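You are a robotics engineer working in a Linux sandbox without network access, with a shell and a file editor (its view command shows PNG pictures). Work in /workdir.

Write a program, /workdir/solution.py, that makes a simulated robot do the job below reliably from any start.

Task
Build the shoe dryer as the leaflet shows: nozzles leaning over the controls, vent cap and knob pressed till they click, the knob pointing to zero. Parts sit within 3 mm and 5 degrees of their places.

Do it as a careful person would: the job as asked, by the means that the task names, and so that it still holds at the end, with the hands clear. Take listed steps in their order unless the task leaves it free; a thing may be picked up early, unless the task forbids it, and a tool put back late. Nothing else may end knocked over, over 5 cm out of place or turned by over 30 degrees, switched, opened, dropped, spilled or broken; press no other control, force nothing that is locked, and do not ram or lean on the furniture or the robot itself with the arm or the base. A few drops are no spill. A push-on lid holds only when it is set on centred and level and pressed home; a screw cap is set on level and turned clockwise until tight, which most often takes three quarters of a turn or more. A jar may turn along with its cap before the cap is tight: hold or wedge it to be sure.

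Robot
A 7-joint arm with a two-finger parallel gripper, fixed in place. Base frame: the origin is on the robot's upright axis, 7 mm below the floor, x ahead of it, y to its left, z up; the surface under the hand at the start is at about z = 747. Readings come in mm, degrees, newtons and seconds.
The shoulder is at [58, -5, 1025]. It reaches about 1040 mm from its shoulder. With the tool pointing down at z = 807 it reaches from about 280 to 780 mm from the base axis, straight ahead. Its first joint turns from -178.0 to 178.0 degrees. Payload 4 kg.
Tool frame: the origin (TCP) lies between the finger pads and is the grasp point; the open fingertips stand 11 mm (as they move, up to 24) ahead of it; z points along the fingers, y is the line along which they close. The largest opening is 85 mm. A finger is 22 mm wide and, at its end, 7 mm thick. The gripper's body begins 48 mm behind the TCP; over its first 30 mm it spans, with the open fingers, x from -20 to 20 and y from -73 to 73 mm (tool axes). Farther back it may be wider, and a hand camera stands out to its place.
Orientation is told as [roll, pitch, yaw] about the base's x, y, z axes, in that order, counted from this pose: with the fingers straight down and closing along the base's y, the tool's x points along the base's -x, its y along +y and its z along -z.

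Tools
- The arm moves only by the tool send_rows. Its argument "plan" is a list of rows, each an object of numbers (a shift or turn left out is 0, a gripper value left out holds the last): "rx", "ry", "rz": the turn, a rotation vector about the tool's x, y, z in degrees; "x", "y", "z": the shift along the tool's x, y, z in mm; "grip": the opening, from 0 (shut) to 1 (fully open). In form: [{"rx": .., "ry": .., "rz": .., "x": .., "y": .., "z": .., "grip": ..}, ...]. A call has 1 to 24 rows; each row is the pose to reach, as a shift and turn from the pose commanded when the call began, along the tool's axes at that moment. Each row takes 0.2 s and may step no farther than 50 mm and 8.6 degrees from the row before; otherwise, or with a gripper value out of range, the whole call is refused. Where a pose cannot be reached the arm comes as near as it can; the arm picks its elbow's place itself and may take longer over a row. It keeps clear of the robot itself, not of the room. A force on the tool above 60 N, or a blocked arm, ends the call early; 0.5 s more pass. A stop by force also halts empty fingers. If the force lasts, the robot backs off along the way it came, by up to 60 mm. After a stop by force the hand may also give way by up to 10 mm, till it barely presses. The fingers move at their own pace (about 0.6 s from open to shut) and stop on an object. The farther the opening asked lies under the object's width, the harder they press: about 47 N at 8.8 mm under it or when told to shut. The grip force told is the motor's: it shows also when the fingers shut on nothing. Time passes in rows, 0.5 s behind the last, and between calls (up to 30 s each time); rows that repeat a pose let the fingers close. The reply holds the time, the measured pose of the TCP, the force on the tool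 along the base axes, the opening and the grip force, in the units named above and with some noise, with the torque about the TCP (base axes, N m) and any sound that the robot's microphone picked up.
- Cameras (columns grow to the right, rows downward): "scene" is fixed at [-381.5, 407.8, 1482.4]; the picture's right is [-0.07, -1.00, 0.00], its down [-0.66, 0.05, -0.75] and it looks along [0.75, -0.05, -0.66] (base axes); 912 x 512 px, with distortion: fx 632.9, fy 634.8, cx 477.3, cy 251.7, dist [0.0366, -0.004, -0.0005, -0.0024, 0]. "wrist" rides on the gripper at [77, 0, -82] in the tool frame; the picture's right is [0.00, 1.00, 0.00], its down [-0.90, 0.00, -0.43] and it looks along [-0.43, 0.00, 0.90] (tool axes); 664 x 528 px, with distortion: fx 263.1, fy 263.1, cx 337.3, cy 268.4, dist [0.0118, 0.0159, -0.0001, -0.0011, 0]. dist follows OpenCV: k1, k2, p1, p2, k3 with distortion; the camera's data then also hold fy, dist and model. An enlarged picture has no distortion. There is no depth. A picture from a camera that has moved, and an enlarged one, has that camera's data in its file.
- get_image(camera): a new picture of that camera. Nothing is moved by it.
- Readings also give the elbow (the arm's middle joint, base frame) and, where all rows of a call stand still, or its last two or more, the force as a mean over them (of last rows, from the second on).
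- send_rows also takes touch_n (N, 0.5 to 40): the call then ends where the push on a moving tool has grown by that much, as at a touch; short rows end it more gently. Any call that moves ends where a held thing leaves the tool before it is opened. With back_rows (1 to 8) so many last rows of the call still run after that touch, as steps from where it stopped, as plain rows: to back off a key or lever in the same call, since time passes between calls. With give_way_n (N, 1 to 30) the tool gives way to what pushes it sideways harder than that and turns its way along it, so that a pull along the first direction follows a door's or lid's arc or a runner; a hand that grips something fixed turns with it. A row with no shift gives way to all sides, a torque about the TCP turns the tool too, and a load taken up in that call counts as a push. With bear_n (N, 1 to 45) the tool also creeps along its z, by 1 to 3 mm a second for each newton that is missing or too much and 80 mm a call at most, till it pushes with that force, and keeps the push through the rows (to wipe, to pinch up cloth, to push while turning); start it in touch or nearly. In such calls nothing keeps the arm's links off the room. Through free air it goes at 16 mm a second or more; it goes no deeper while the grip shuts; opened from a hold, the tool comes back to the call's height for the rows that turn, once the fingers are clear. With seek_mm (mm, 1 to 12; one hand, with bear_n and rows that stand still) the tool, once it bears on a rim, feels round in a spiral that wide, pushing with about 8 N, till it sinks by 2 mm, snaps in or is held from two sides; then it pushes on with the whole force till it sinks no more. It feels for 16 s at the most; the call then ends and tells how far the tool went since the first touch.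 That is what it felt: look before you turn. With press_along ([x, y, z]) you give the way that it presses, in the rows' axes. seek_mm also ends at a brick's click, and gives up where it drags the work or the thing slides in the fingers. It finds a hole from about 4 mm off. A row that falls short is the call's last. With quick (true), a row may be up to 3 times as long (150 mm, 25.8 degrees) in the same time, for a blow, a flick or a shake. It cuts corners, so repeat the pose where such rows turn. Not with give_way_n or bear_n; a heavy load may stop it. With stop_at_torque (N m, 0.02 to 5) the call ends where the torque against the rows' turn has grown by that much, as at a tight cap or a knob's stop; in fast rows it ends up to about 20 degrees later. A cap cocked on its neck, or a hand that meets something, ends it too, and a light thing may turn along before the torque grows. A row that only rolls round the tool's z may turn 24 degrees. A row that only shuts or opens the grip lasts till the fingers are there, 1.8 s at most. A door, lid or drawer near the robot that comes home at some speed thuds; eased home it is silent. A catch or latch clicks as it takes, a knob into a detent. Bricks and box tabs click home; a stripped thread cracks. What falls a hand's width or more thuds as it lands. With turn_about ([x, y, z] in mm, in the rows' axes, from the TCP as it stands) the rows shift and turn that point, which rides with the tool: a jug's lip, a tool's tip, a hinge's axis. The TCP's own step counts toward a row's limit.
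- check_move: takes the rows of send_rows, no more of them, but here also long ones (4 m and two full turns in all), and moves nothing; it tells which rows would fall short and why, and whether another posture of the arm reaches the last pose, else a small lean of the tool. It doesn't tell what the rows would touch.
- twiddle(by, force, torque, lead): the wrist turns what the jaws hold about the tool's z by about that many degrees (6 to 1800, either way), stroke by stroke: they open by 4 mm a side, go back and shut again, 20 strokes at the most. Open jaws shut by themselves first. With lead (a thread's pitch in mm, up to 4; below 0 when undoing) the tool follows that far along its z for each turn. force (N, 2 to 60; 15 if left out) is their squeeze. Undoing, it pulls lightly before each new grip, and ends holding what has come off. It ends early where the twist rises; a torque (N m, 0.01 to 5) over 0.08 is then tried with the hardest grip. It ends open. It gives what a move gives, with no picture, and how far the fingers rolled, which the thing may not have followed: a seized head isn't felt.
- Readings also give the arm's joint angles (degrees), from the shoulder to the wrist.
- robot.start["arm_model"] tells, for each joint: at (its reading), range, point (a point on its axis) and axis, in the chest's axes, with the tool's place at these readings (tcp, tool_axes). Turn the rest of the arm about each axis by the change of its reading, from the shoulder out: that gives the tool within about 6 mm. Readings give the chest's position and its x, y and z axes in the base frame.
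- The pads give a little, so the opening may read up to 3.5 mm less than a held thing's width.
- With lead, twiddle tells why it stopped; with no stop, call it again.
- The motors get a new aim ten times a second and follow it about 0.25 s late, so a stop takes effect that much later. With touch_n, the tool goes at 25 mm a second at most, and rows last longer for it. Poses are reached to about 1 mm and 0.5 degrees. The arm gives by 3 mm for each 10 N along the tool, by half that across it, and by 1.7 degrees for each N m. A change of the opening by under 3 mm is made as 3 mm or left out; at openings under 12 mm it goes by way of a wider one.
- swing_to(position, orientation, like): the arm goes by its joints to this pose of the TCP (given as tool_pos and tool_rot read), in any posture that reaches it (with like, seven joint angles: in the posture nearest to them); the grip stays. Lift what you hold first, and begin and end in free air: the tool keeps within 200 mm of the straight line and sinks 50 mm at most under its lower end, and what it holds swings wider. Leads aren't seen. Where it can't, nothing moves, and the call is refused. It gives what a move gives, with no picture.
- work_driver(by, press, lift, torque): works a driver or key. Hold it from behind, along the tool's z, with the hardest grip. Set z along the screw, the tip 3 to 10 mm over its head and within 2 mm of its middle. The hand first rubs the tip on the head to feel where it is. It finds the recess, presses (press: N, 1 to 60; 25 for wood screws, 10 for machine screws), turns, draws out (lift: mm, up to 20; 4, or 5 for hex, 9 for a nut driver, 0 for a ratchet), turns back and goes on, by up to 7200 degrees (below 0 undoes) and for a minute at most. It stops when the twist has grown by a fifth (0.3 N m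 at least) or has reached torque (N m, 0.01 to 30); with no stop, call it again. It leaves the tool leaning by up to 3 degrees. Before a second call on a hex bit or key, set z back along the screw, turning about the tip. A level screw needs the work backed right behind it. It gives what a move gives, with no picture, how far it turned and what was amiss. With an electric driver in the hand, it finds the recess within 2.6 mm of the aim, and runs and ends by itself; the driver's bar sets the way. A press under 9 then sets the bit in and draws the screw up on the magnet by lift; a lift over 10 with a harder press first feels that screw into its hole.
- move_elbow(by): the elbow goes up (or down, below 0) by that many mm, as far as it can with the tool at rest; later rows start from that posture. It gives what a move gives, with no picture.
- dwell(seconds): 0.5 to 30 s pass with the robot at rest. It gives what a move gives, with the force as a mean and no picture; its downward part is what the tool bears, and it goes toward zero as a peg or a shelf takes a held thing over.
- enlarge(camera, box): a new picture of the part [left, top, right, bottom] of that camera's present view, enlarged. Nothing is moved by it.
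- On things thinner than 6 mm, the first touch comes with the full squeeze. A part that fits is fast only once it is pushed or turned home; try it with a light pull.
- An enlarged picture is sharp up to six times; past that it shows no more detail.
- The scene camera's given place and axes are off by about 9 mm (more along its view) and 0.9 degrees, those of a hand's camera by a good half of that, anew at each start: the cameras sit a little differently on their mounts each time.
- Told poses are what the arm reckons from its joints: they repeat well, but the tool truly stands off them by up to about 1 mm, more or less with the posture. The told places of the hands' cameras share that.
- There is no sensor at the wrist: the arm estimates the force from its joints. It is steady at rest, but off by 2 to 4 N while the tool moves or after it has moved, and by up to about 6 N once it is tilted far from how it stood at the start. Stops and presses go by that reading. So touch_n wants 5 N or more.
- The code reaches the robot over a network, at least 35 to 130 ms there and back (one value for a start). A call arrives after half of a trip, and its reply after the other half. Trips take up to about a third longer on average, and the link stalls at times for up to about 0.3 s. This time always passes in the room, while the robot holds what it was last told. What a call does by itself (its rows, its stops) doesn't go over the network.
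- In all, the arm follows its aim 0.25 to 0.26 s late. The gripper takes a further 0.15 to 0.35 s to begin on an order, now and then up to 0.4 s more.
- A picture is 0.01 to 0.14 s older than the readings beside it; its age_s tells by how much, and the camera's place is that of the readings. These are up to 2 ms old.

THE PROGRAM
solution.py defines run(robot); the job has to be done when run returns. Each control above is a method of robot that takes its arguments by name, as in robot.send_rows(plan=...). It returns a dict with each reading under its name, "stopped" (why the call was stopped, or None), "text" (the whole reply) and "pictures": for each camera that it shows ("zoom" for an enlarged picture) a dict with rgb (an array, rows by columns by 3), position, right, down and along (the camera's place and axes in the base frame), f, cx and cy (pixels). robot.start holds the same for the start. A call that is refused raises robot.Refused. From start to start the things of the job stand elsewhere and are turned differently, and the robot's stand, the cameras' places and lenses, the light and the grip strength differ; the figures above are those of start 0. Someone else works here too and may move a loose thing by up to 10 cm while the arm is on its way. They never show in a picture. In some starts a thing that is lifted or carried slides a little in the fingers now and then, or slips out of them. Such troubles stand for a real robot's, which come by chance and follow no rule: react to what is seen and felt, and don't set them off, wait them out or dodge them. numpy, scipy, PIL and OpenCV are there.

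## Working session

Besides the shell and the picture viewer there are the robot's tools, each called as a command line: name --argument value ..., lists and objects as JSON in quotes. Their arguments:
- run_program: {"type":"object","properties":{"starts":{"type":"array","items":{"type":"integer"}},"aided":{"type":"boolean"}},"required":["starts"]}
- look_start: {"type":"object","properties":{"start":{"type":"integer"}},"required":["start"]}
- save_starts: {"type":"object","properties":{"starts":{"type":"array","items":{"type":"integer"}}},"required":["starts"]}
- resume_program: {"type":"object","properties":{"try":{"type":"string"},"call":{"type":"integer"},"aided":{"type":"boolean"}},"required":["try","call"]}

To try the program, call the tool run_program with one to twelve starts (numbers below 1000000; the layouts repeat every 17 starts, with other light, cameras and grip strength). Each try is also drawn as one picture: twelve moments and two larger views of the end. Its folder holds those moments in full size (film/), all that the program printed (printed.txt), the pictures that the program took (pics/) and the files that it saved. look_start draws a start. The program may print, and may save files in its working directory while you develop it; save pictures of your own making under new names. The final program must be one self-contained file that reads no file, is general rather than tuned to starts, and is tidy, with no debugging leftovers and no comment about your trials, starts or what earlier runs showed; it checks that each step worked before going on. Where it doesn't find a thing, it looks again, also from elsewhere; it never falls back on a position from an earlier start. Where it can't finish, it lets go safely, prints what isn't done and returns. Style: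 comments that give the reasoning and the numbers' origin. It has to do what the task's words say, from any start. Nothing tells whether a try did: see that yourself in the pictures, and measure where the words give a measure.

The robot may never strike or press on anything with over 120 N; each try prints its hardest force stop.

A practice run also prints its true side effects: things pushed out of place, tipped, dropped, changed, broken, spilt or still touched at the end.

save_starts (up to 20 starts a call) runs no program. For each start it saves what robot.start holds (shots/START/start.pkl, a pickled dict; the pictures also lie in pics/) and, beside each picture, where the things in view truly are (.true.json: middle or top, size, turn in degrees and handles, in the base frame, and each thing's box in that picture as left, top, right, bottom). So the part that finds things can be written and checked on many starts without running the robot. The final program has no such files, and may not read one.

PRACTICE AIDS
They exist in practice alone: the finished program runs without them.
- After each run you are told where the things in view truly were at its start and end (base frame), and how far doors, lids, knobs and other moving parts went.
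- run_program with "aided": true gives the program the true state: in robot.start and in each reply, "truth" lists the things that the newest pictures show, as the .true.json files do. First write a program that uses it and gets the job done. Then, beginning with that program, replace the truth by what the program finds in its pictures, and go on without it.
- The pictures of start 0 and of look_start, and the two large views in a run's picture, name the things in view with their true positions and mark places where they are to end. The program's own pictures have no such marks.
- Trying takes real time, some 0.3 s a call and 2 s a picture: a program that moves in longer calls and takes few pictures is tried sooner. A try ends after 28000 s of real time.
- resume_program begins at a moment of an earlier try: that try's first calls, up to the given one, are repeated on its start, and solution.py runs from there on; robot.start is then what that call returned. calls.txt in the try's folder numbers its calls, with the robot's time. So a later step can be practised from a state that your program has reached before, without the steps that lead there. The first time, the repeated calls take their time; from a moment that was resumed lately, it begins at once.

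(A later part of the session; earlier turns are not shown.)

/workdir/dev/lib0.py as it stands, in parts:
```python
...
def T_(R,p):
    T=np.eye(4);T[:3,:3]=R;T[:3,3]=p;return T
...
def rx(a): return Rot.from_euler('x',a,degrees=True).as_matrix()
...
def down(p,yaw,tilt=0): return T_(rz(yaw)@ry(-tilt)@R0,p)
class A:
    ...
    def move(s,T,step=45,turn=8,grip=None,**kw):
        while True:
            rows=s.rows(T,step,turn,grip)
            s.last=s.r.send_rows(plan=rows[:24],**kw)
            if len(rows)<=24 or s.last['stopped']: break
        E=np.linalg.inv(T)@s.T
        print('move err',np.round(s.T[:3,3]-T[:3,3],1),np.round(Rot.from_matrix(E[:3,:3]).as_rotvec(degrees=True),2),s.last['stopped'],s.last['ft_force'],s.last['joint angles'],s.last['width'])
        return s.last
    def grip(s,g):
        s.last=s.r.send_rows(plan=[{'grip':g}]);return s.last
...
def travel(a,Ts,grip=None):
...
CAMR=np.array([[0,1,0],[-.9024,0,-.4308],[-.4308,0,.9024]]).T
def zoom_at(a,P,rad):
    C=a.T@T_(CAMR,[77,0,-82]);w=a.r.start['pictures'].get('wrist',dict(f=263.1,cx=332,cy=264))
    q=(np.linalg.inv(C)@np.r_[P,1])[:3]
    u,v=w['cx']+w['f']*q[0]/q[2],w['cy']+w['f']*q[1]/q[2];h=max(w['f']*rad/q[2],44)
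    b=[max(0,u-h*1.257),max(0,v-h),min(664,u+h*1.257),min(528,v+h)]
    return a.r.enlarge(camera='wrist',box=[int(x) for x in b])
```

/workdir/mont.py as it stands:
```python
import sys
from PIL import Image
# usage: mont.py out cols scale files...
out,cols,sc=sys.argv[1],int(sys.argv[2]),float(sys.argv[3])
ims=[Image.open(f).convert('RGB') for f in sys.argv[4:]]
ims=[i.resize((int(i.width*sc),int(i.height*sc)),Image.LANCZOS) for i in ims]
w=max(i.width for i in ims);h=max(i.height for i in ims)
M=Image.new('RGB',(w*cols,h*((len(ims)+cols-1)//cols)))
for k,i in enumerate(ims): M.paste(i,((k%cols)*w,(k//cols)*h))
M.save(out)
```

```bash
cd /workdir && head -40 runs/004_start16/printed.txt | cut -c1-170; ls runs/004_start16; python3 - <<'E'
import pickle
from PIL import Image
V=pickle.load(open('runs/004_start16/views.pkl','rb'))
import os;os.makedirs('pics/v',exist_ok=True)
for i,v in enumerate(V): Image.fromarray(v['pic']['rgb']).save(f'pics/v/{i:03d}.png')
print([(i,v['name'][:8]) for i,v in enumerate(V)])
for i in range(17):
    s=pickle.load(open(f'shots/{i}/start.pkl','rb'));print(i,s['tool_pos'],s['joint angles'],s['elbow'],{k:s['pictures']['wrist'][k] for k in('f','fy','cx','cy','dist')},s['pictures']['wrist']['rgb'].shape,s['pictures']['scene']['rgb'].shape)
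E
```

```text
time: 1.4
tool_pos: [320.8, 329.2, 1023.0]
tool_rot: [0.0, 0.0, 0.0]
ft_force: [-0.1, -0.1, 0.0]
torque: [0.01, -0.01, 0.0]
width: 85.2
gripper_force: 0.0
joint angles: [50.4, 16.7, -1.3, 91.0, 0.4, 72.3, 128.3]
elbow: [140.7, 90.2, 1428.0]
out of reach, approached as far as the arm can: row 1
chest position: [0.1, 0.0, 1024.9]
chest axes: [[1.0, 0.0, 0.0], [0.0, 1.0, 0.0], [0.0, 0.0, 1.0]]
travel err [ 0.5  0.  -0.3] [-0.1  -0.1   0.23] None [-1.0, -0.2, -0.2] [4.7, 57.6, -86.3, 95.3, 57.8, 83.9, 175.2] 85.2 136
travel err [-0.8  0.3  0.6] [ 0.3   0.2  -0.17] None [0.3, -0.3, -2.4] [19.8, 54.0, -67.3, 76.6, 49.1, 80.7, 117.4] 85.2 62
travel err [ 0.  -0.8 -0.4] [-0.5  -0.    0.13] None [0.0, -0.7, -1.5] [32.3, 44.5, -52.1, 82.2, 36.2, 70.4, 44.3] 85.2 -18
travel err [0.1 0.6 0. ] [ 0.2  -0.4   0.03] None [-1.4, -0.3, -1.9] [32.3, 39.0, -35.5, 82.7, 23.3, 66.3, -8.7] 85.2 -80
travel err [ 0.1  0.7 -0.1] [ 0.2  -0.1  -0.07] None [-1.8, 0.1, -0.8] [36.0, 38.6, -17.8, 77.3, 11.9, 65.8, -62.2] 85.2 -144
travel err [-1.1  0.   0.1] [0.1  0.1  0.29] None [0.3, 0.3, -0.7] [-14.3, 53.8, -93.4, 123.5, 57.3, 73.5, 162.0] 85.2 138
travel err [0.3 0.4 0.1] [-0.1   0.   -0.11] None [-1.9, 0.1, 0.0] [0.5, 45.4, -72.1, 108.5, 48.5, 64.5, 105.9] 85.2 63
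travel err [-0.1  0.  -0.4] [ 0.1  -0.3  -0.11] None [0.2, 0.8, -1.5] [20.7, 32.7, -53.7, 111.6, 33.4, 52.9, 36.3] 85.2 -20
travel err [-0.5 -0.4  0.1] [ 0.4   0.3  -0.11] None [-2.4, 0.3, -1.3] [21.2, 25.0, -34.9, 114.1, 18.9, 46.3, -9.1] 85.2 -80
travel err [0.8 0.4 0.3] [-0.1  -0.2   0.19] None [-1.4, 0.1, -2.4] [27.0, 25.4, -15.7, 108.4, 8.9, 47.6, -60.0] 85.2 -141
travel err [-0.2 -0.8  0.1] [-0.   -0.   -0.29] None [-1.2, -0.7, -2.6] [14.2, 35.5, -7.5, 88.5, 5.2, 56.2, -56.9] 85.2 -143
travel err [-0.3  0.5  0.2] [-0.3  -0.    0.01] None [-0.3, -0.7, -2.6] [9.3, 35.0, -26.6, 94.1, 18.6, 55.3, -6.4] 85.2 -80
travel err [ 0.5  0.1 -0.2] [-0.2   0.1   0.41] None [-0.6, 0.9, -1.0] [7.1, 40.9, -44.8, 92.3, 32.1, 60.1, 44.4] 85.2 -18
travel err [ 0.3 -0.   0.2] [-0.3   0.2  -0.49] None [-0.7, -0.8, -3.1] [-9.4, 50.7, -62.1, 87.8, 46.3, 70.1, 116.2] 85.2 62
travel err [-0.3  0.8  0.4] [0.1  0.1  0.11] None [-1.6, -0.9, -1.2] [-24.4, 53.9, -80.5, 105.1, 56.3, 73.7, 173.2] 85.2 136
travel err [ 0.  -1.4  0.2] [-0.    0.1   0.17] None [0.4, -1.4, -2.1] [-29.5, 58.4, -86.3, 93.7, 58.5, 85.0, 175.6] 85.2 136
travel err [0.3 1.7 0.2] [ 0.3  -0.   -0.03] None [-1.2, 1.1, -1.2] [-14.3, 55.0, -67.5, 74.5, 50.1, 81.7, 117.6] 85.2 62
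travel err [ 0.4 -0.9 -0.5] [-0.    0.2   0.17] None [-0.3, 0.6, -1.3] [-3.0, 46.4, -53.5, 79.7, 37.5, 72.4, 44.3] 85.2 -18
travel err [-0.5  0.7  0.5] [-0.2   0.   -0.03] None [-1.1, 0.4, -0.9] [-3.0, 39.9, -36.9, 81.4, 24.9, 66.9, -9.7] 85.2 -80
travel err [-0.3 -0.5 -0.8] [ 0.1  -0.   -0.03] None [-0.8, 0.2, 0.4] [0.7, 39.7, -18.7, 75.4, 12.8, 66.8, -62.9] 85.2 -144
travel err [0.  0.2 0.3] [-0.   -0.1  -0.22] None [-0.7, -0.3, -1.1] [9.2, 55.2, -17.0, 50.1, 14.2, 76.4, -61.3] 85.2 -145
travel err [ 0.6 -0.   0.5] [-0.1   0.1   0.08] None [-0.1, 0.2, -2.7] [7.8, 53.4, -31.9, 59.1, 26.3, 73.8, -5.2] 85.2 -80
travel err [-0.7  0.9 -1. ] [ 0.1  -0.2   0.18] None [-1.7, -0.7, 0.3] [10.3, 57.7, -45.2, 56.9, 37.9, 78.2, 53.1] 85.2 -16
travel err [ 0.9 -0.9 -0.3] [-0.4   0.2  -0.02] None [-2.1, 0.5, -0.8] [0.8, 63.6, -57.2, 50.3, 48.7, 84.7, 129.7] 85.2 62
travel err [1.8 2.5 0.9] [0.4  0.01 1.68] None [-1.3, 0.5, -2.7] [-12.2, 84.3, -110.9, 75.2, 90.1, 111.7, 175.3] 85.2 135
travel err [-76.1  37.2   0.7] [ 0.51  0.18 -3.99] None [-1.6, -0.3, -1.5] [-11.6, 85.6, -113.1, 74.9, 92.2, 113.6, 175.4] 85.2 134
travel err [ 0.4 -0.4  0. ] [-0.    0.1   0.01] None [-1.6, -0.9, -1.0] [2.2, 74.7, -81.0, 31.9, 74.3, 98.2, -8.8] 85.2 -80
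travel err [0.  0.5 0.3] [0.   0.   0.21] None [-0.2, -0.5, -1.1] [35.0, 76.8, -104.3, 100.6, 74.1, 101.2, 162.4] 85.2 136
calls.txt
film
film.png
pics
printed.txt
solution.py
views.pkl
[(0, 'dryer ba'), (1, 'dryer ba'), (2, 'dryer ba'), (3, 'dryer ba'), (4, 'dryer ba'), (5, 'dryer ba'), (6, 'dryer ba'), (7, 'dryer ba'), (8, 'dryer ba'), (9, 'dryer ba'), (10, 'dryer ba'), (11, 'dryer ba'), (12, 'dryer ba'), (13, 'dryer ba'), (14, 'dryer ba'), (15, 'dryer ba'), (16, 'dryer ba'), (17, 'dryer ba'), (18, 'dryer ba'), (19, 'dryer ba'), (20, 'dryer ba'), (21, 'dryer ba'), (22, 'dryer ba'), (23, 'dryer ba'), (24, 'dryer ba'), (25, 'dryer ba'), (26, 'dryer ba'), (27, 'dryer ba'), (28, 'dryer ba'), (29, 'dryer ba'), (30, 'duct bri'), (31, 'duct bri'), (32, 'duct bri'), (33, 'duct bri'), (34, 'duct bri'), (35, 'vent cap'), (36, 'vent cap'), (37, 'vent cap'), (38, 'vent cap'), (39, 'vent cap'), (40, 'air duct'), (41, 'air duct'), (42, 'air duct'), (43, 'air duct'), (44, 'air duct'), (45, 'cedar pu'), (46, 'cedar pu'), (47, 'cedar pu'), (48, 'cedar pu'), (49, 'cedar pu'), (50, 'nozzle'), (51, 'nozzle'), (52, 'drip col'), (53, 'drip col'), (54, 'drip col'), (55, 'drip col'), (56, 'drip col'), (57, 'air filt'), (58, 'air filt'), (59, 'air filt'), (60, 'air filt'), (61, 'air filt'), (62, 'timer kn'), (63, 'timer kn'), (64, 'timer kn'), (65, 'timer kn'), (66, 'timer kn'), (67, 'hand'), (68, 'handscen'), (69, 'hand'), (70, 'handscen'), (71, 'hand'), (72, 'handscen'), (73, 'hand'), (74, 'handscen'), (75, 'hand'), (76, 'handscen'), (77, 'hand'), (78, 'handscen'), (79, 'hand'), (80, 'handscen'), (81, 'hand'), (82, 'handscen'), (83, 'hand'), (84, 'handscen')]
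0 [442.4, 130.1, 1062.8] [-22.6, 22.9, -60.4, 86.9, 19.9, 81.9, 141.3] [203.4, -69.0, 1415.0] {'f': 263.1, 'fy': 263.1, 'cx': 337.3, 'cy': 268.4, 'dist': array([ 0.0118,  0.0159, -0.0001, -0.0011,  0.    ])} (528, 664, 3) (512, 912, 3)
1 [451.3, 302.9, 1040.5] [31.5, 26.5, -10.1, 73.4, 4.6, 80.4, 138.7] [221.9, 92.9, 1402.1] {'f': 263.1, 'fy': 263.1, 'cx': 337.3, 'cy': 268.4, 'dist': array([ 0.0118,  0.0159, -0.0001, -0.0011,  0.    ])} (528, 664, 3) (512, 912, 3)
2 [33.3, 458.8, 1035.4] [92.1, 21.4, -1.5, 81.8, 0.5, 76.7, 86.3] [59.9, 153.2, 1417.2] {'f': 263.1, 'fy': 263.1, 'cx': 337.3, 'cy': 268.4, 'dist': array([ 0.0118,  0.0159, -0.0001, -0.0011,  0.    ])} (528, 664, 3) (512, 912, 3)
3 [334.8, 315.4, 1031.7] [46.8, 16.2, -2.6, 90.1, 0.7, 73.7, 130.5] [144.0, 80.8, 1429.1] {'f': 263.1, 'fy': 263.1, 'cx': 337.3, 'cy': 268.4, 'dist': array([ 0.0118,  0.0159, -0.0001, -0.0011,  0.    ])} (528, 664, 3) (512, 912, 3)
4 [401.9, -223.9, 1095.4] [-9.0, 13.8, 32.4, 83.1, -7.4, 85.1, -138.8] [161.9, -22.0, 1433.2] {'f': 263.1, 'fy': 263.1, 'cx': 337.3, 'cy': 268.4, 'dist': array([ 0.0118,  0.0159, -0.0001, -0.0011,  0.    ])} (528, 664, 3) (512, 912, 3)
5 [465.2, -157.0, 1086.3] [2.4, 17.9, 33.8, 80.0, -9.9, 85.0, -149.0] [193.0, -0.9, 1423.9] {'f': 263.1, 'fy': 263.1, 'cx': 337.3, 'cy': 268.4, 'dist': array([ 0.0118,  0.0159, -0.0001, -0.0011,  0.    ])} (528, 664, 3) (512, 912, 3)
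6 [478.1, 258.1, 1034.4] [18.1, 27.6, -22.2, 74.6, 10.2, 79.8, 140.5] [245.1, 54.0, 1399.1] {'f': 263.1, 'fy': 263.1, 'cx': 337.3, 'cy': 268.4, 'dist': array([ 0.0118,  0.0159, -0.0001, -0.0011,  0.    ])} (528, 664, 3) (512, 912, 3)
7 [453.1, 291.0, 1081.8] [31.3, 25.0, -8.6, 68.1, 3.6, 87.1, 140.7] [214.0, 86.8, 1407.3] {'f': 263.1, 'fy': 263.1, 'cx': 337.3, 'cy': 268.4, 'dist': array([ 0.0118,  0.0159, -0.0001, -0.0011,  0.    ])} (528, 664, 3) (512, 912, 3)
8 [106.0, 447.5, 1008.5] [82.8, 21.2, -1.6, 87.3, 0.6, 71.5, 95.4] [83.9, 150.1, 1417.1] {'f': 263.1, 'fy': 263.1, 'cx': 337.3, 'cy': 268.4, 'dist': array([ 0.0118,  0.0159, -0.0001, -0.0011,  0.    ])} (528, 664, 3) (512, 912, 3)
9 [209.5, 392.3, 1021.0] [67.3, 16.7, -2.2, 91.3, 0.7, 71.9, 110.4] [112.1, 110.0, 1428.1] {'f': 263.1, 'fy': 263.1, 'cx': 337.3, 'cy': 268.4, 'dist': array([ 0.0118,  0.0159, -0.0001, -0.0011,  0.    ])} (528, 664, 3) (512, 912, 3)
10 [119.3, 357.5, 1100.4] [79.1, 6.7, -1.4, 89.3, 0.1, 83.8, 99.4] [74.2, 47.1, 1443.0] {'f': 263.1, 'fy': 263.1, 'cx': 337.3, 'cy': 268.4, 'dist': array([ 0.0118,  0.0159, -0.0001, -0.0011,  0.    ])} (528, 664, 3) (512, 912, 3)
11 [387.1, 262.7, 1102.7] [33.3, 14.9, -7.3, 78.8, 2.1, 86.5, 139.6] [153.1, 55.1, 1431.9] {'f': 263.1, 'fy': 263.1, 'cx': 337.3, 'cy': 268.4, 'dist': array([ 0.0118,  0.0159, -0.0001, -0.0011,  0.    ])} (528, 664, 3) (512, 912, 3)
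12 [409.4, 151.7, 1052.6] [-10.4, 14.6, -42.9, 92.6, 10.0, 76.7, 145.9] [159.0, -25.0, 1432.9] {'f': 263.1, 'fy': 263.1, 'cx': 337.3, 'cy': 268.4, 'dist': array([ 0.0118,  0.0159, -0.0001, -0.0011,  0.    ])} (528, 664, 3) (512, 912, 3)
13 [430.8, 320.3, 1012.2] [39.0, 26.3, -2.8, 78.6, 1.3, 75.1, 138.1] [207.9, 113.1, 1402.0] {'f': 263.1, 'fy': 263.1, 'cx': 337.3, 'cy': 268.4, 'dist': array([ 0.0118,  0.0159, -0.0001, -0.0011,  0.    ])} (528, 664, 3) (512, 912, 3)
14 [296.6, 307.4, 1062.9] [52.2, 11.0, 0.0, 91.0, 0.0, 78.0, 127.8] [114.1, 60.1, 1438.0] {'f': 263.1, 'fy': 263.1, 'cx': 337.3, 'cy': 268.4, 'dist': array([ 0.0118,  0.0159, -0.0001, -0.0011,  0.    ])} (528, 664, 3) (512, 912, 3)
15 [396.6, 232.6, 1113.7] [24.3, 13.7, -13.6, 78.7, 3.2, 88.0, 142.3] [152.1, 35.2, 1434.1] {'f': 263.1, 'fy': 263.1, 'cx': 337.3, 'cy': 268.4, 'dist': array([ 0.0118,  0.0159, -0.0001, -0.0011,  0.    ])} (528, 664, 3) (512, 912, 3)
16 [320.8, 329.2, 1023.0] [50.4, 16.7, -1.3, 91.0, 0.4, 72.3, 128.3] [140.7, 90.2, 1428.0] {'f': 263.1, 'fy': 263.1, 'cx': 337.3, 'cy': 268.4, 'dist': array([ 0.0118,  0.0159, -0.0001, -0.0011,  0.    ])} (528, 664, 3) (512, 912, 3)
```

View /workdir/runs/004_start16/film.png

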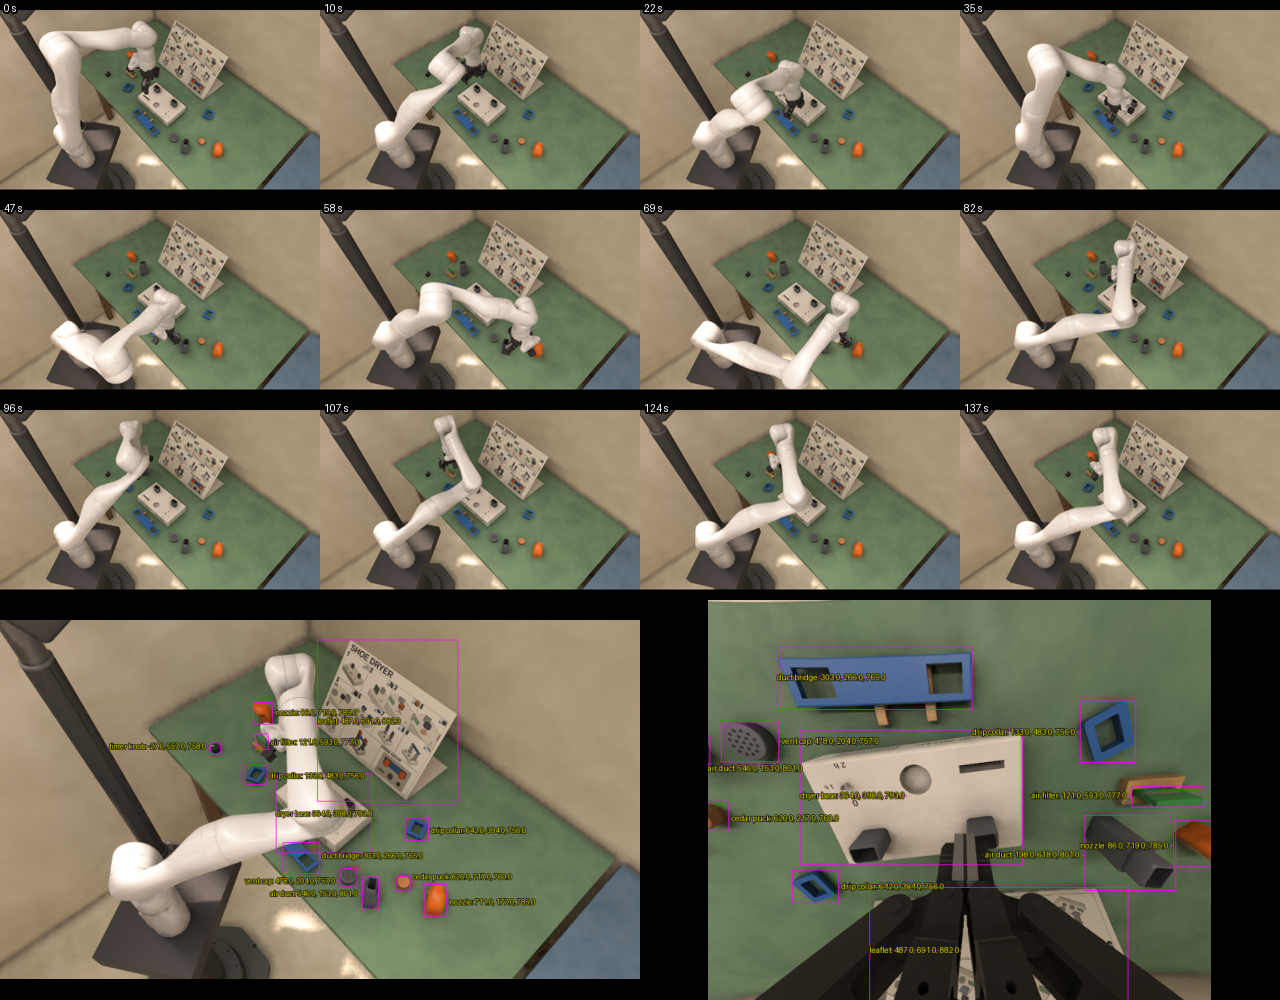

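```bash
cd /workdir && python3 mont.py pics/m.png 4 0.72 $(for i in 008 009 010 011 016 022 031 036 037 041 042 046 050 051 053 058; do echo pics/v/$i.png; done); python3 mont.py pics/m2.png 4 0.6 $(for i in 059 060 061 063 067 073 079 083 068 074 080 084; do echo pics/v/$i.png; done)
```

```text
(no output)
```

View /workdir/pics/m.png

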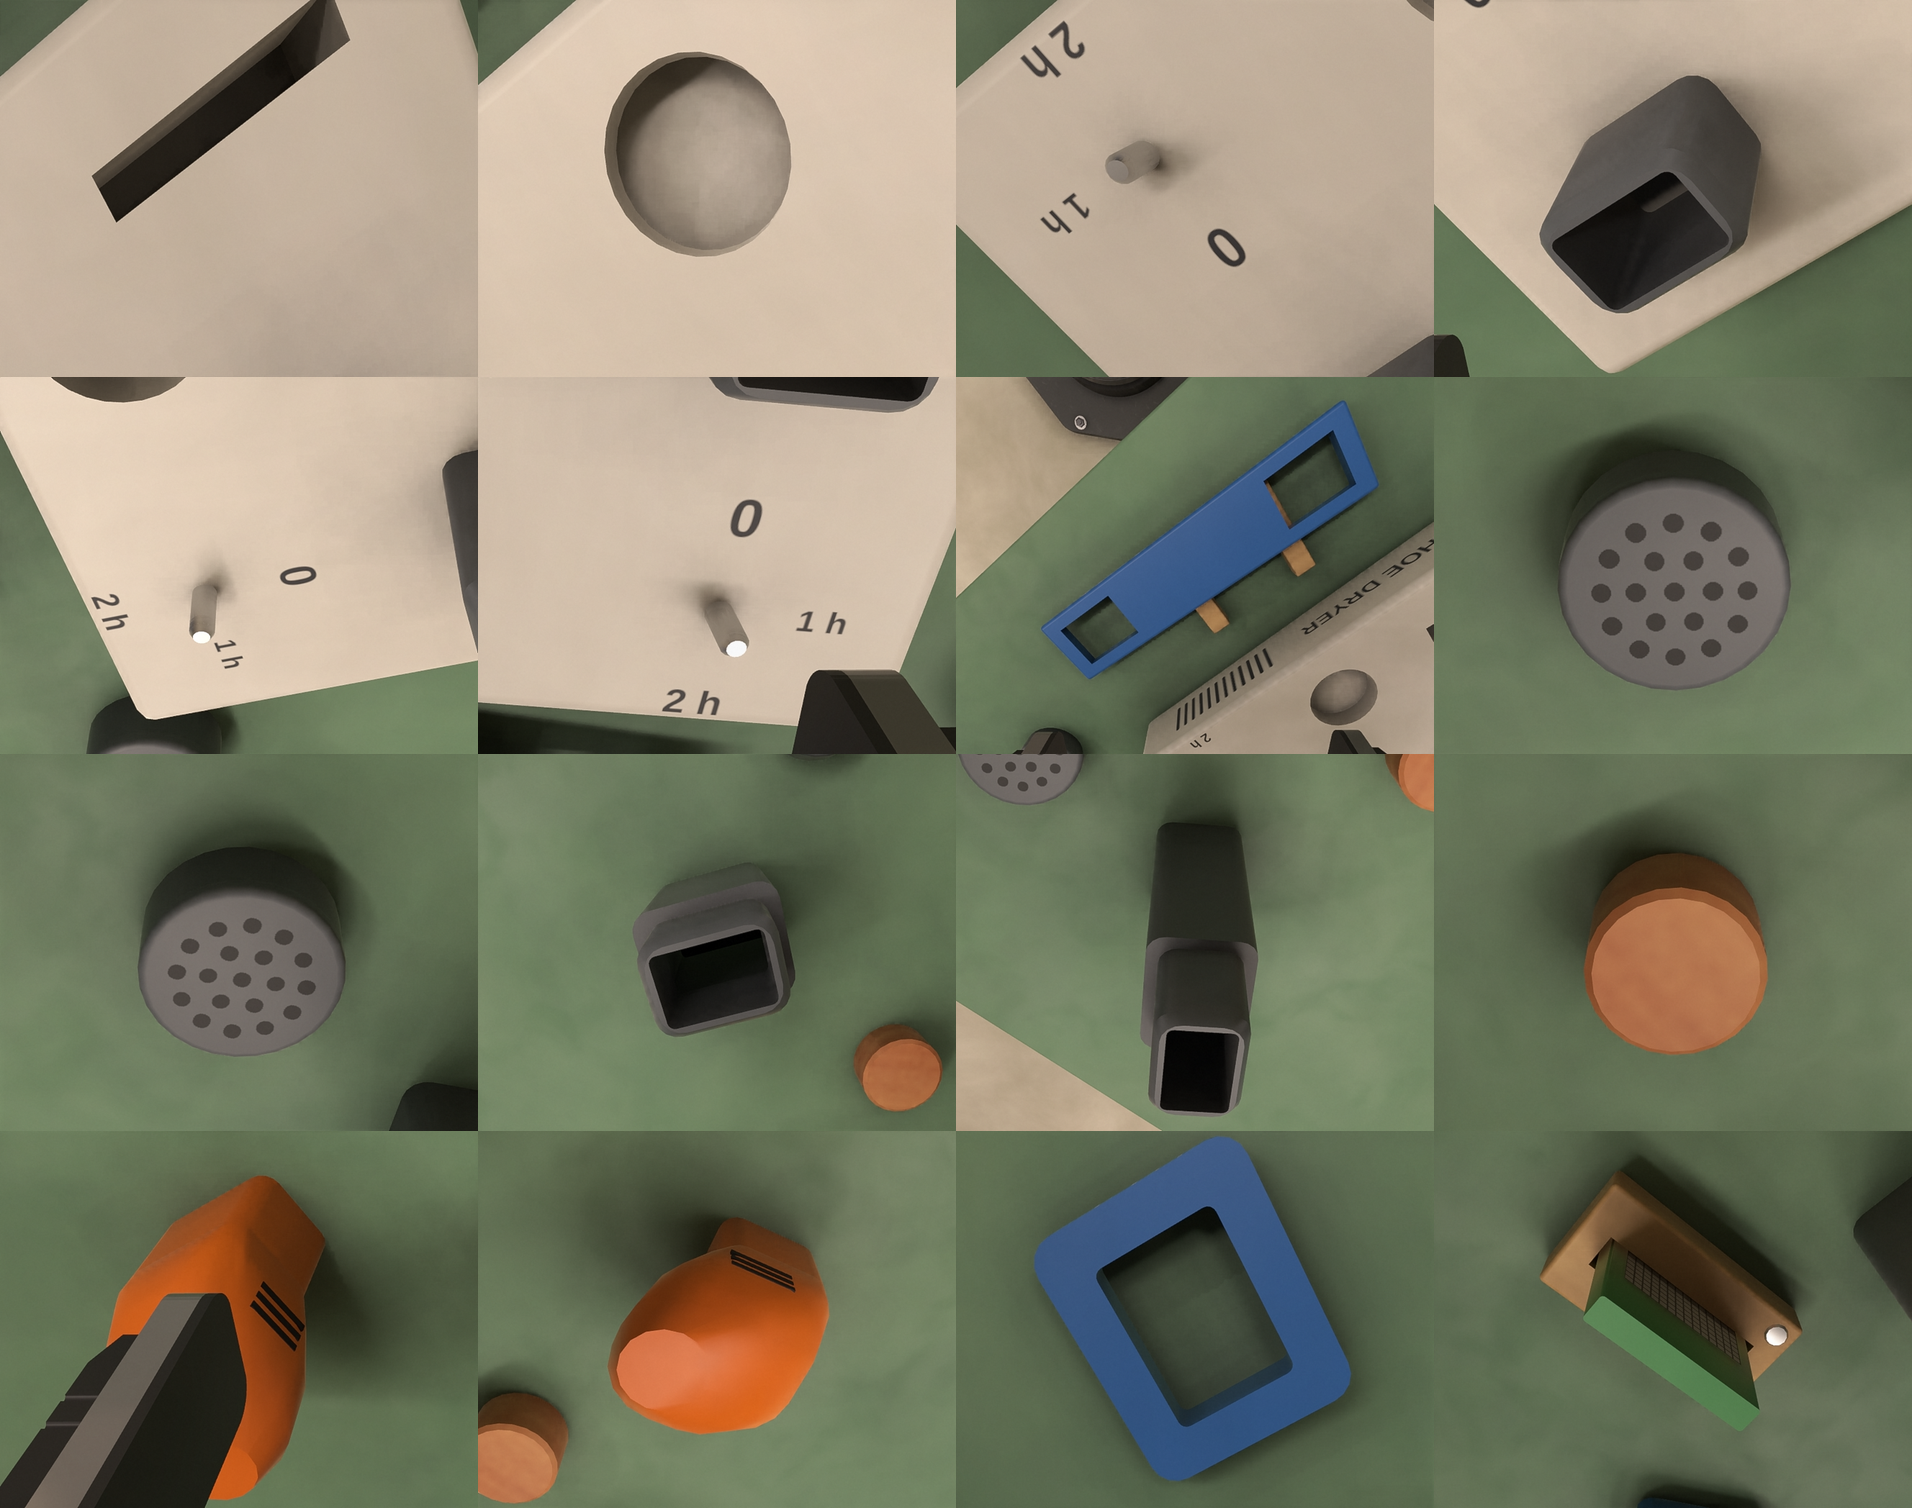

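View /workdir/pics/m2.png

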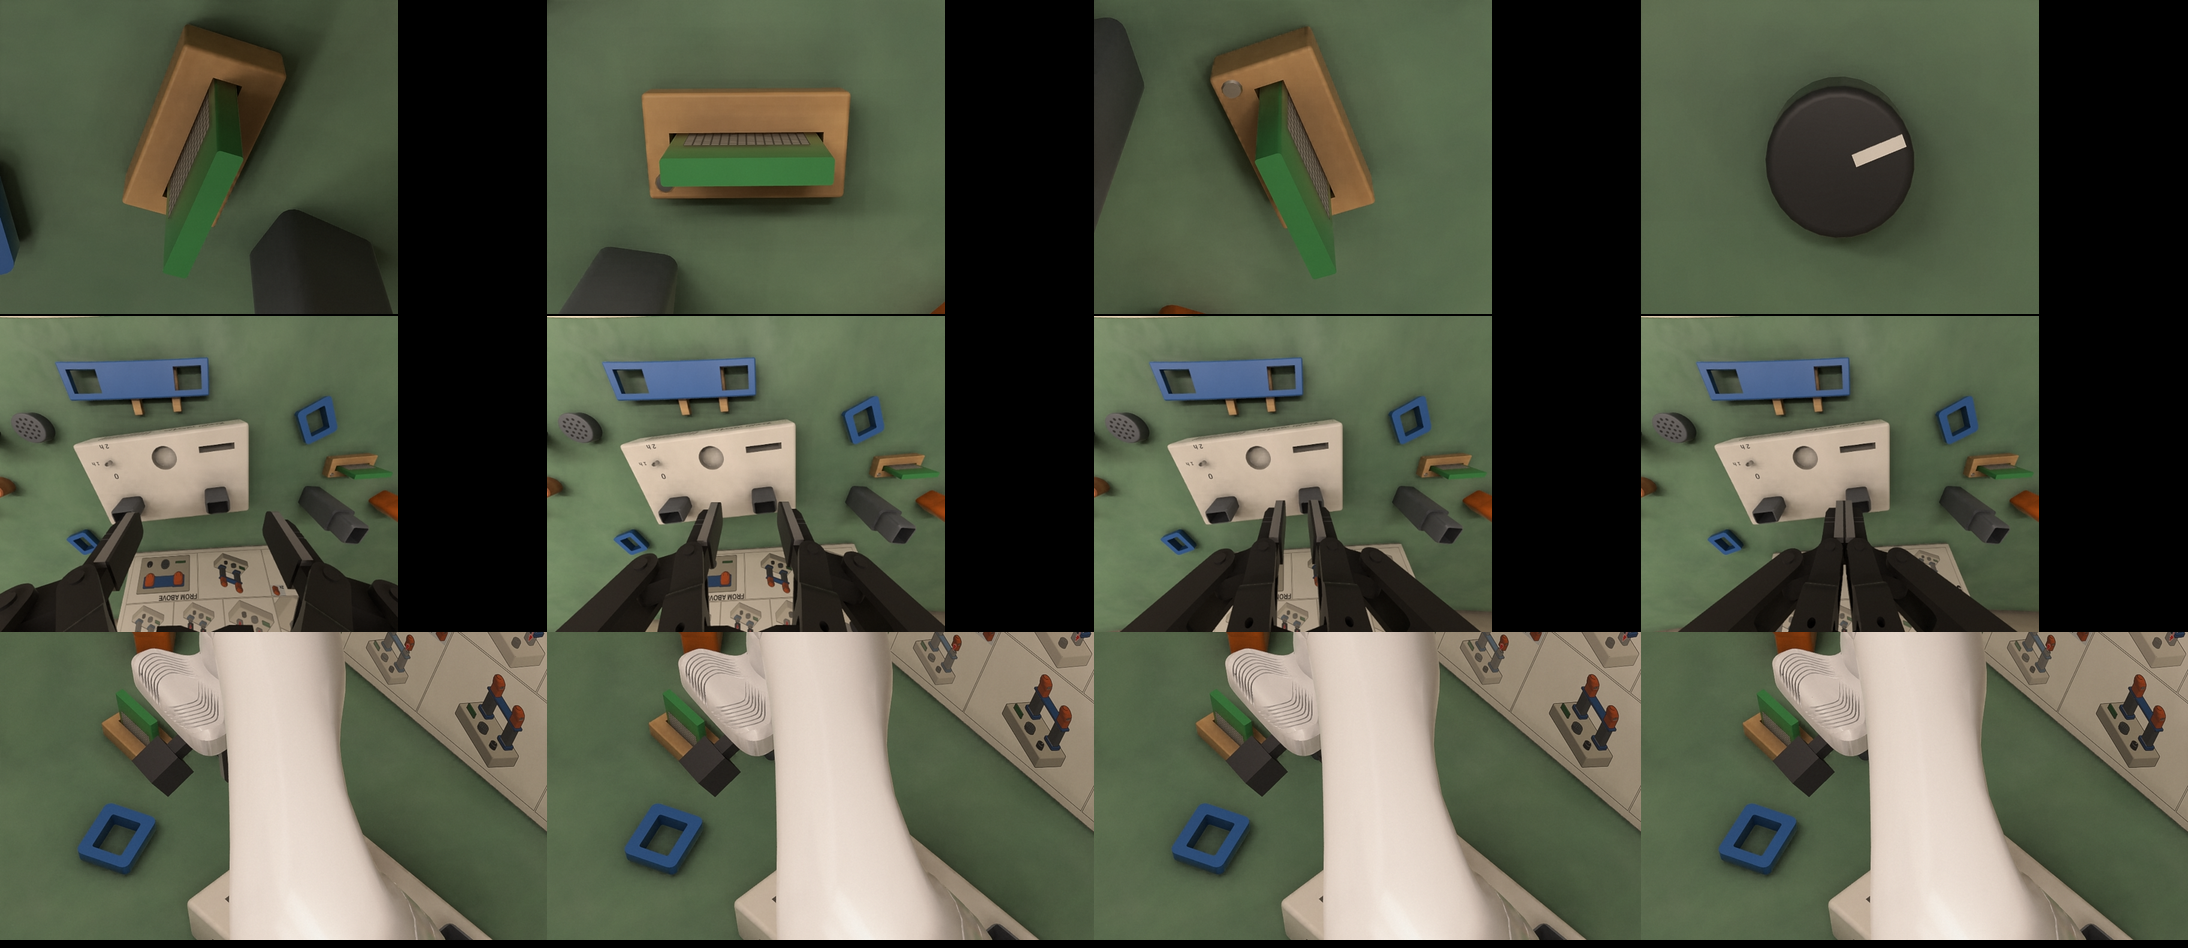

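```bash
cd /workdir && cat dev/lib0.py - > solution.py <<'E'
def tip(w): return 11+np.sqrt(57.5**2-(37-(85.2-w)/2)**2)-44
def szoom(robot,P,h):
    s=robot.start['pictures']['scene'];d=P-s['position'];u=s['cx']+s['f']*(d@s['right'])/(d@s['along']);v=s['cy']+s['f']*(d@s['down'])/(d@s['along'])
    print('szoom',u,v)
    try: return robot.enlarge(camera='scene',box=[u-h*1.78,max(0,v-h),u+h*1.78,max(0,v-h)+2*h])['pictures']['zoom']
    except robot.Refused as e: print(e)
def run(robot):
    a=A(robot)
    th={}
    for t in robot.start['truth']: th.setdefault(t['name'],[]).append(t)
    z0=th['dryer base'][0]['foot_top_z'][0]
    out=[]
    def elbow():
        a.last=robot.move_elbow(by=300);print('elbow',a.last['joint angles'],a.last['tool_pos'],a.last['time'])
    for name,k in [('nozzle',0),('dryer base',0)]:
        t=th[name][k];P=np.array(t['centre'])
        az=np.degrees(np.arctan2(P[1],P[0]-60))
        for j,(rel,tilt) in enumerate([(130,0),(90,25),(45,-20),(0,30),(-45,0),(-90,15),(-130,25)][::1 if name=='nozzle' else -1]):
            yaw=az+rel-90
            T=down([0,0,0],yaw,tilt);C=T@T_(CAMR,[77,0,-82])
            T[:3,3]=P-C[:3,2]*(260 if name=='nozzle' else 290)-C[:3,3]
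            T[2,3]=max(T[2,3],z0+150)
            if name!='nozzle' and rel<-60: continue
            travel(a,[T]);elbow()
            r=zoom_at(a,P,np.linalg.norm(t['size'])*.55)
            out.append(dict(name=name,truth=t,T=a.T,pic=r['pictures']['zoom'],q=a.last['joint angles']))
    T=down([450,250,z0+160],-20)
    travel(a,[T])
    for i in range(5): a.move(T)
    a.last=robot.dwell(seconds=1);print(a.last['tool_pos'],a.last['tool_rot'])
    for i in range(6):
        T[2,3]-=5;a.last=robot.send_rows(plan=[dict(z=5)]);print(a.T[:3,3]-T[:3,3],a.last['tool_rot'],a.last['ft_force'])
    for i in range(8):
        a.last=robot.send_rows(plan=[dict(x=.3 if i<4 else -.3)]);print((np.linalg.inv(T)@a.T)[:3,3].round(2),a.last['tool_rot'],a.last['ft_force'])
    for g in (1,.6,.3,0):
        a.grip(g)
        out.append(dict(name='hand',width=a.last['width'],T=a.T,pic=robot.enlarge(camera='wrist',box=[170,280,500,528])['pictures']['zoom']))
    for yaw in (-90,0):
      T=down([420,300,z0+200],yaw);T[:3,:3]=rx(-40)@T[:3,:3]
      travel(a,[T])
      for g in (1,0.5,0):
        a.grip(g)
        out.append(dict(name='handscene',width=a.last['width'],T=a.T,pic=szoom(robot,(a.T@[0,0,-70,1])[:3],110)))
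    for name,k,w,h,dy in [('vent cap',0,44,2,0),('cedar puck',0,34,10,0),('drip collar',1,48,2,0),('nozzle',1,46,15,90),('air duct',1,34,55,0),('timer knob',0,30,2,0),('air filter',0,8,32,0)]:
        t=th[name][k];P=np.array(t['centre']);az=np.degrees(np.arctan2(P[1],P[0]-60))
        yaw=az-90+((t['yaw']+dy-az+90+90)%180-90)
        G=down([P[0],P[1],t['foot_top_z'][0]+h+tip(w)],yaw);U=G.copy();U[2,3]=z0+230
        travel(a,[U],grip=min(1,(w+20)/85));elbow();a.move(G,step=25);r=a.grip(0);print(name,r['width'],r['gripper_force'])
        a.move(U,step=25)
        out.append(dict(name='held '+name,width=a.last['width'],T=a.T,pic=robot.get_image(camera='wrist')['pictures']['wrist']))
        S=down([430,260,z0+230],-90,100)
        travel(a,[down([430,260,z0+260],-90,0),S])
        out.append(dict(name='under '+name,T=a.T,pic=szoom(robot,(a.T@[0,0,h+15,1])[:3],43)))
        travel(a,[down([430,260,z0+260],-90,0),U]);elbow();G[2,3]+=15;a.move(G,step=25);G[2,3]-=20;r=a.move(G,step=5,touch_n=6);print(r['text']);a.grip(min(1,(w+20)/85));a.move(U)
    pickle.dump(out,open('views.pkl','wb'))
E
```

```text
(no output)
```

run_program --starts '[15]' --aided true

```text
start 15: the program crashed; ended at 195 s after 129 calls; force stops 0; side effects: sd nozzle1 is still touched; picture: runs/005_start15/film.png
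truly, at the start (base frame, mm): dryer base middle [331.0, 507.0, 789.0], turned -125.0 degrees; drip collar middle [494.0, 318.0, 752.0], turned -117.0 degrees; air duct middle [210.0, 680.0, 797.0], turned -69.0 degrees; nozzle middle [9.0, 484.0, 781.0], turned -148.0 degrees; drip collar middle [510.0, 105.0, 752.0], turned -164.0 degrees; air duct middle [487.0, 460.0, 797.0], turned 42.0 degrees; nozzle middle [672.0, 162.0, 781.0], turned 78.0 degrees; duct bridge middle [261.0, 323.0, 760.0], turned -42.0 degrees; air filter middle [157.0, 618.0, 773.0], turned -44.0 degrees; cedar puck middle [530.0, 396.0, 756.0], turned 130.0 degrees; vent cap middle [568.0, 267.0, 753.0], turned -79.0 degrees; timer knob middle [97.0, 501.0, 754.0], turned 166.0 degrees
truly, at the end (base frame, mm): dryer base middle [331.0, 507.0, 789.0], turned -125.0 degrees; drip collar middle [494.0, 318.0, 752.0], turned -117.0 degrees; air duct middle [210.0, 680.0, 797.0], turned -69.0 degrees; nozzle middle [9.0, 484.0, 781.0], turned -148.0 degrees; drip collar middle [480.0, 170.0, 752.0], turned -142.0 degrees; air duct middle [487.0, 460.0, 797.0], turned 42.0 degrees; nozzle middle [430.0, 258.0, 981.0], turned -1.0 degrees; duct bridge middle [261.0, 323.0, 760.0], turned -42.0 degrees; air filter middle [157.0, 618.0, 773.0], turned -44.0 degrees; cedar puck middle [531.0, 395.0, 756.0], turned 145.0 degrees; vent cap middle [567.0, 268.0, 753.0], turned -79.0 degrees; timer knob middle [97.0, 501.0, 754.0], turned 166.0 degrees; leaflet middle [665.0, 604.0, 877.0], turned -39.0 degrees
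rr [-6.8 21.6  3.1] [ 0.18 -0.22 -9.5 ] stopped in row 20: the held thing left the tool; the commanded pose is now the measured one [-2.0, 2.9, 0.2] [60.3, 46.0, 85.0, 90.2, -45.9, 86.5, 51.9] 3.3 -87
elbow [25.3, 24.2, 14.2, 88.9, -6.4, 67.8, 15.6] [503.4, 126.3, 978.2] 170.7
move err [-0.3  0.2  0.2] [-0.1  0.1  0.1] None [1.6, 0.2, 1.0] [21.0, 40.6, 12.0, 103.1, -12.7, 37.5, 14.1] 0.0
move err [0.  0.5 5.2] [-0.1  0.1  0. ] stopped in row 5: the force on the tool changed by as much as was asked; the commanded pose now lies on the row's line, as far along as the tool got [-0.4, 1.7, 2.5] [20.6, 42.4, 11.3, 103.4, -13.0, 35.5, 14.5] 0.0
time: 174.5
tool_pos: [510.0, 105.5, 768.7]
tool_rot: [0.1, 0.1, -164.0]
ft_force: [-0.4, 1.7, 2.5]
torque: [-0.25, 0.09, 0.22]
width: 0.0
gripper_force: 33.8
joint angles: [20.6, 42.4, 11.3, 103.4, -13.0, 35.5, 14.5]
elbow: [327.9, 95.0, 1335.0]
joints allow a turn about the tool's z of: [230.0, -230.0]
chest position: [0.0, 0.0, 1024.7]
chest axes: [[1.0, 0.0, 0.0], [0.0, 1.0, 0.0], [0.0, 0.0, 1.0]]
stopped in row 5: the force on the tool changed by as much as was asked; the commanded pose now lies on the row's line, as far along as the tool got
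move err [-0.1 -0.8  0.3] [0. 0. 0.] None [2.1, 0.6, 0.5] [22.9, 24.3, 14.7, 89.3, -6.5, 67.2, 9.0] 68.1
travel err [ 0.7  0.7 -1.1] [ 0.1  0.4 -0.1] None [-0.2, -0.5, 0.7] [8.7, 51.2, -18.7, 41.8, 14.3, 88.9, 147.0] 65.1 63
elbow [14.6, 49.8, -0.3, 42.6, 0.1, 87.9, 153.1] [672.6, 162.4, 974.1] 183.5
move err [1.  0.7 0.6] [ 0.  -0.1  0.1] None [1.5, -0.2, 0.4] [15.3, 58.5, 1.2, 60.5, -1.1, 60.9, 153.8] 65.1
nozzle 45.1 42.1
move err [-0.1 -0.4  0.1] [ 0.1 -0.2  0. ] None [0.9, 0.8, 0.0] [15.2, 49.1, 1.4, 43.7, -0.9, 87.1, 153.7] 45.1
Traceback (most recent call last):
  File "solution.py", line 126, in run
    travel(a,[down([430,260,z0+260],-90,0),S])
    ~~~~~~^^^^^^^^^^^^^^^^^^^^^^^^^^^^^^^^^^^^
  File "solution.py", line 64, in travel
    a.last=a.r.send_rows(plan=rows);P=P[22:]
           ~~~~~~~~~~~~~^^^^^^^^^^^
Refused: row 1 steps farther than a row can; nothing moved
```

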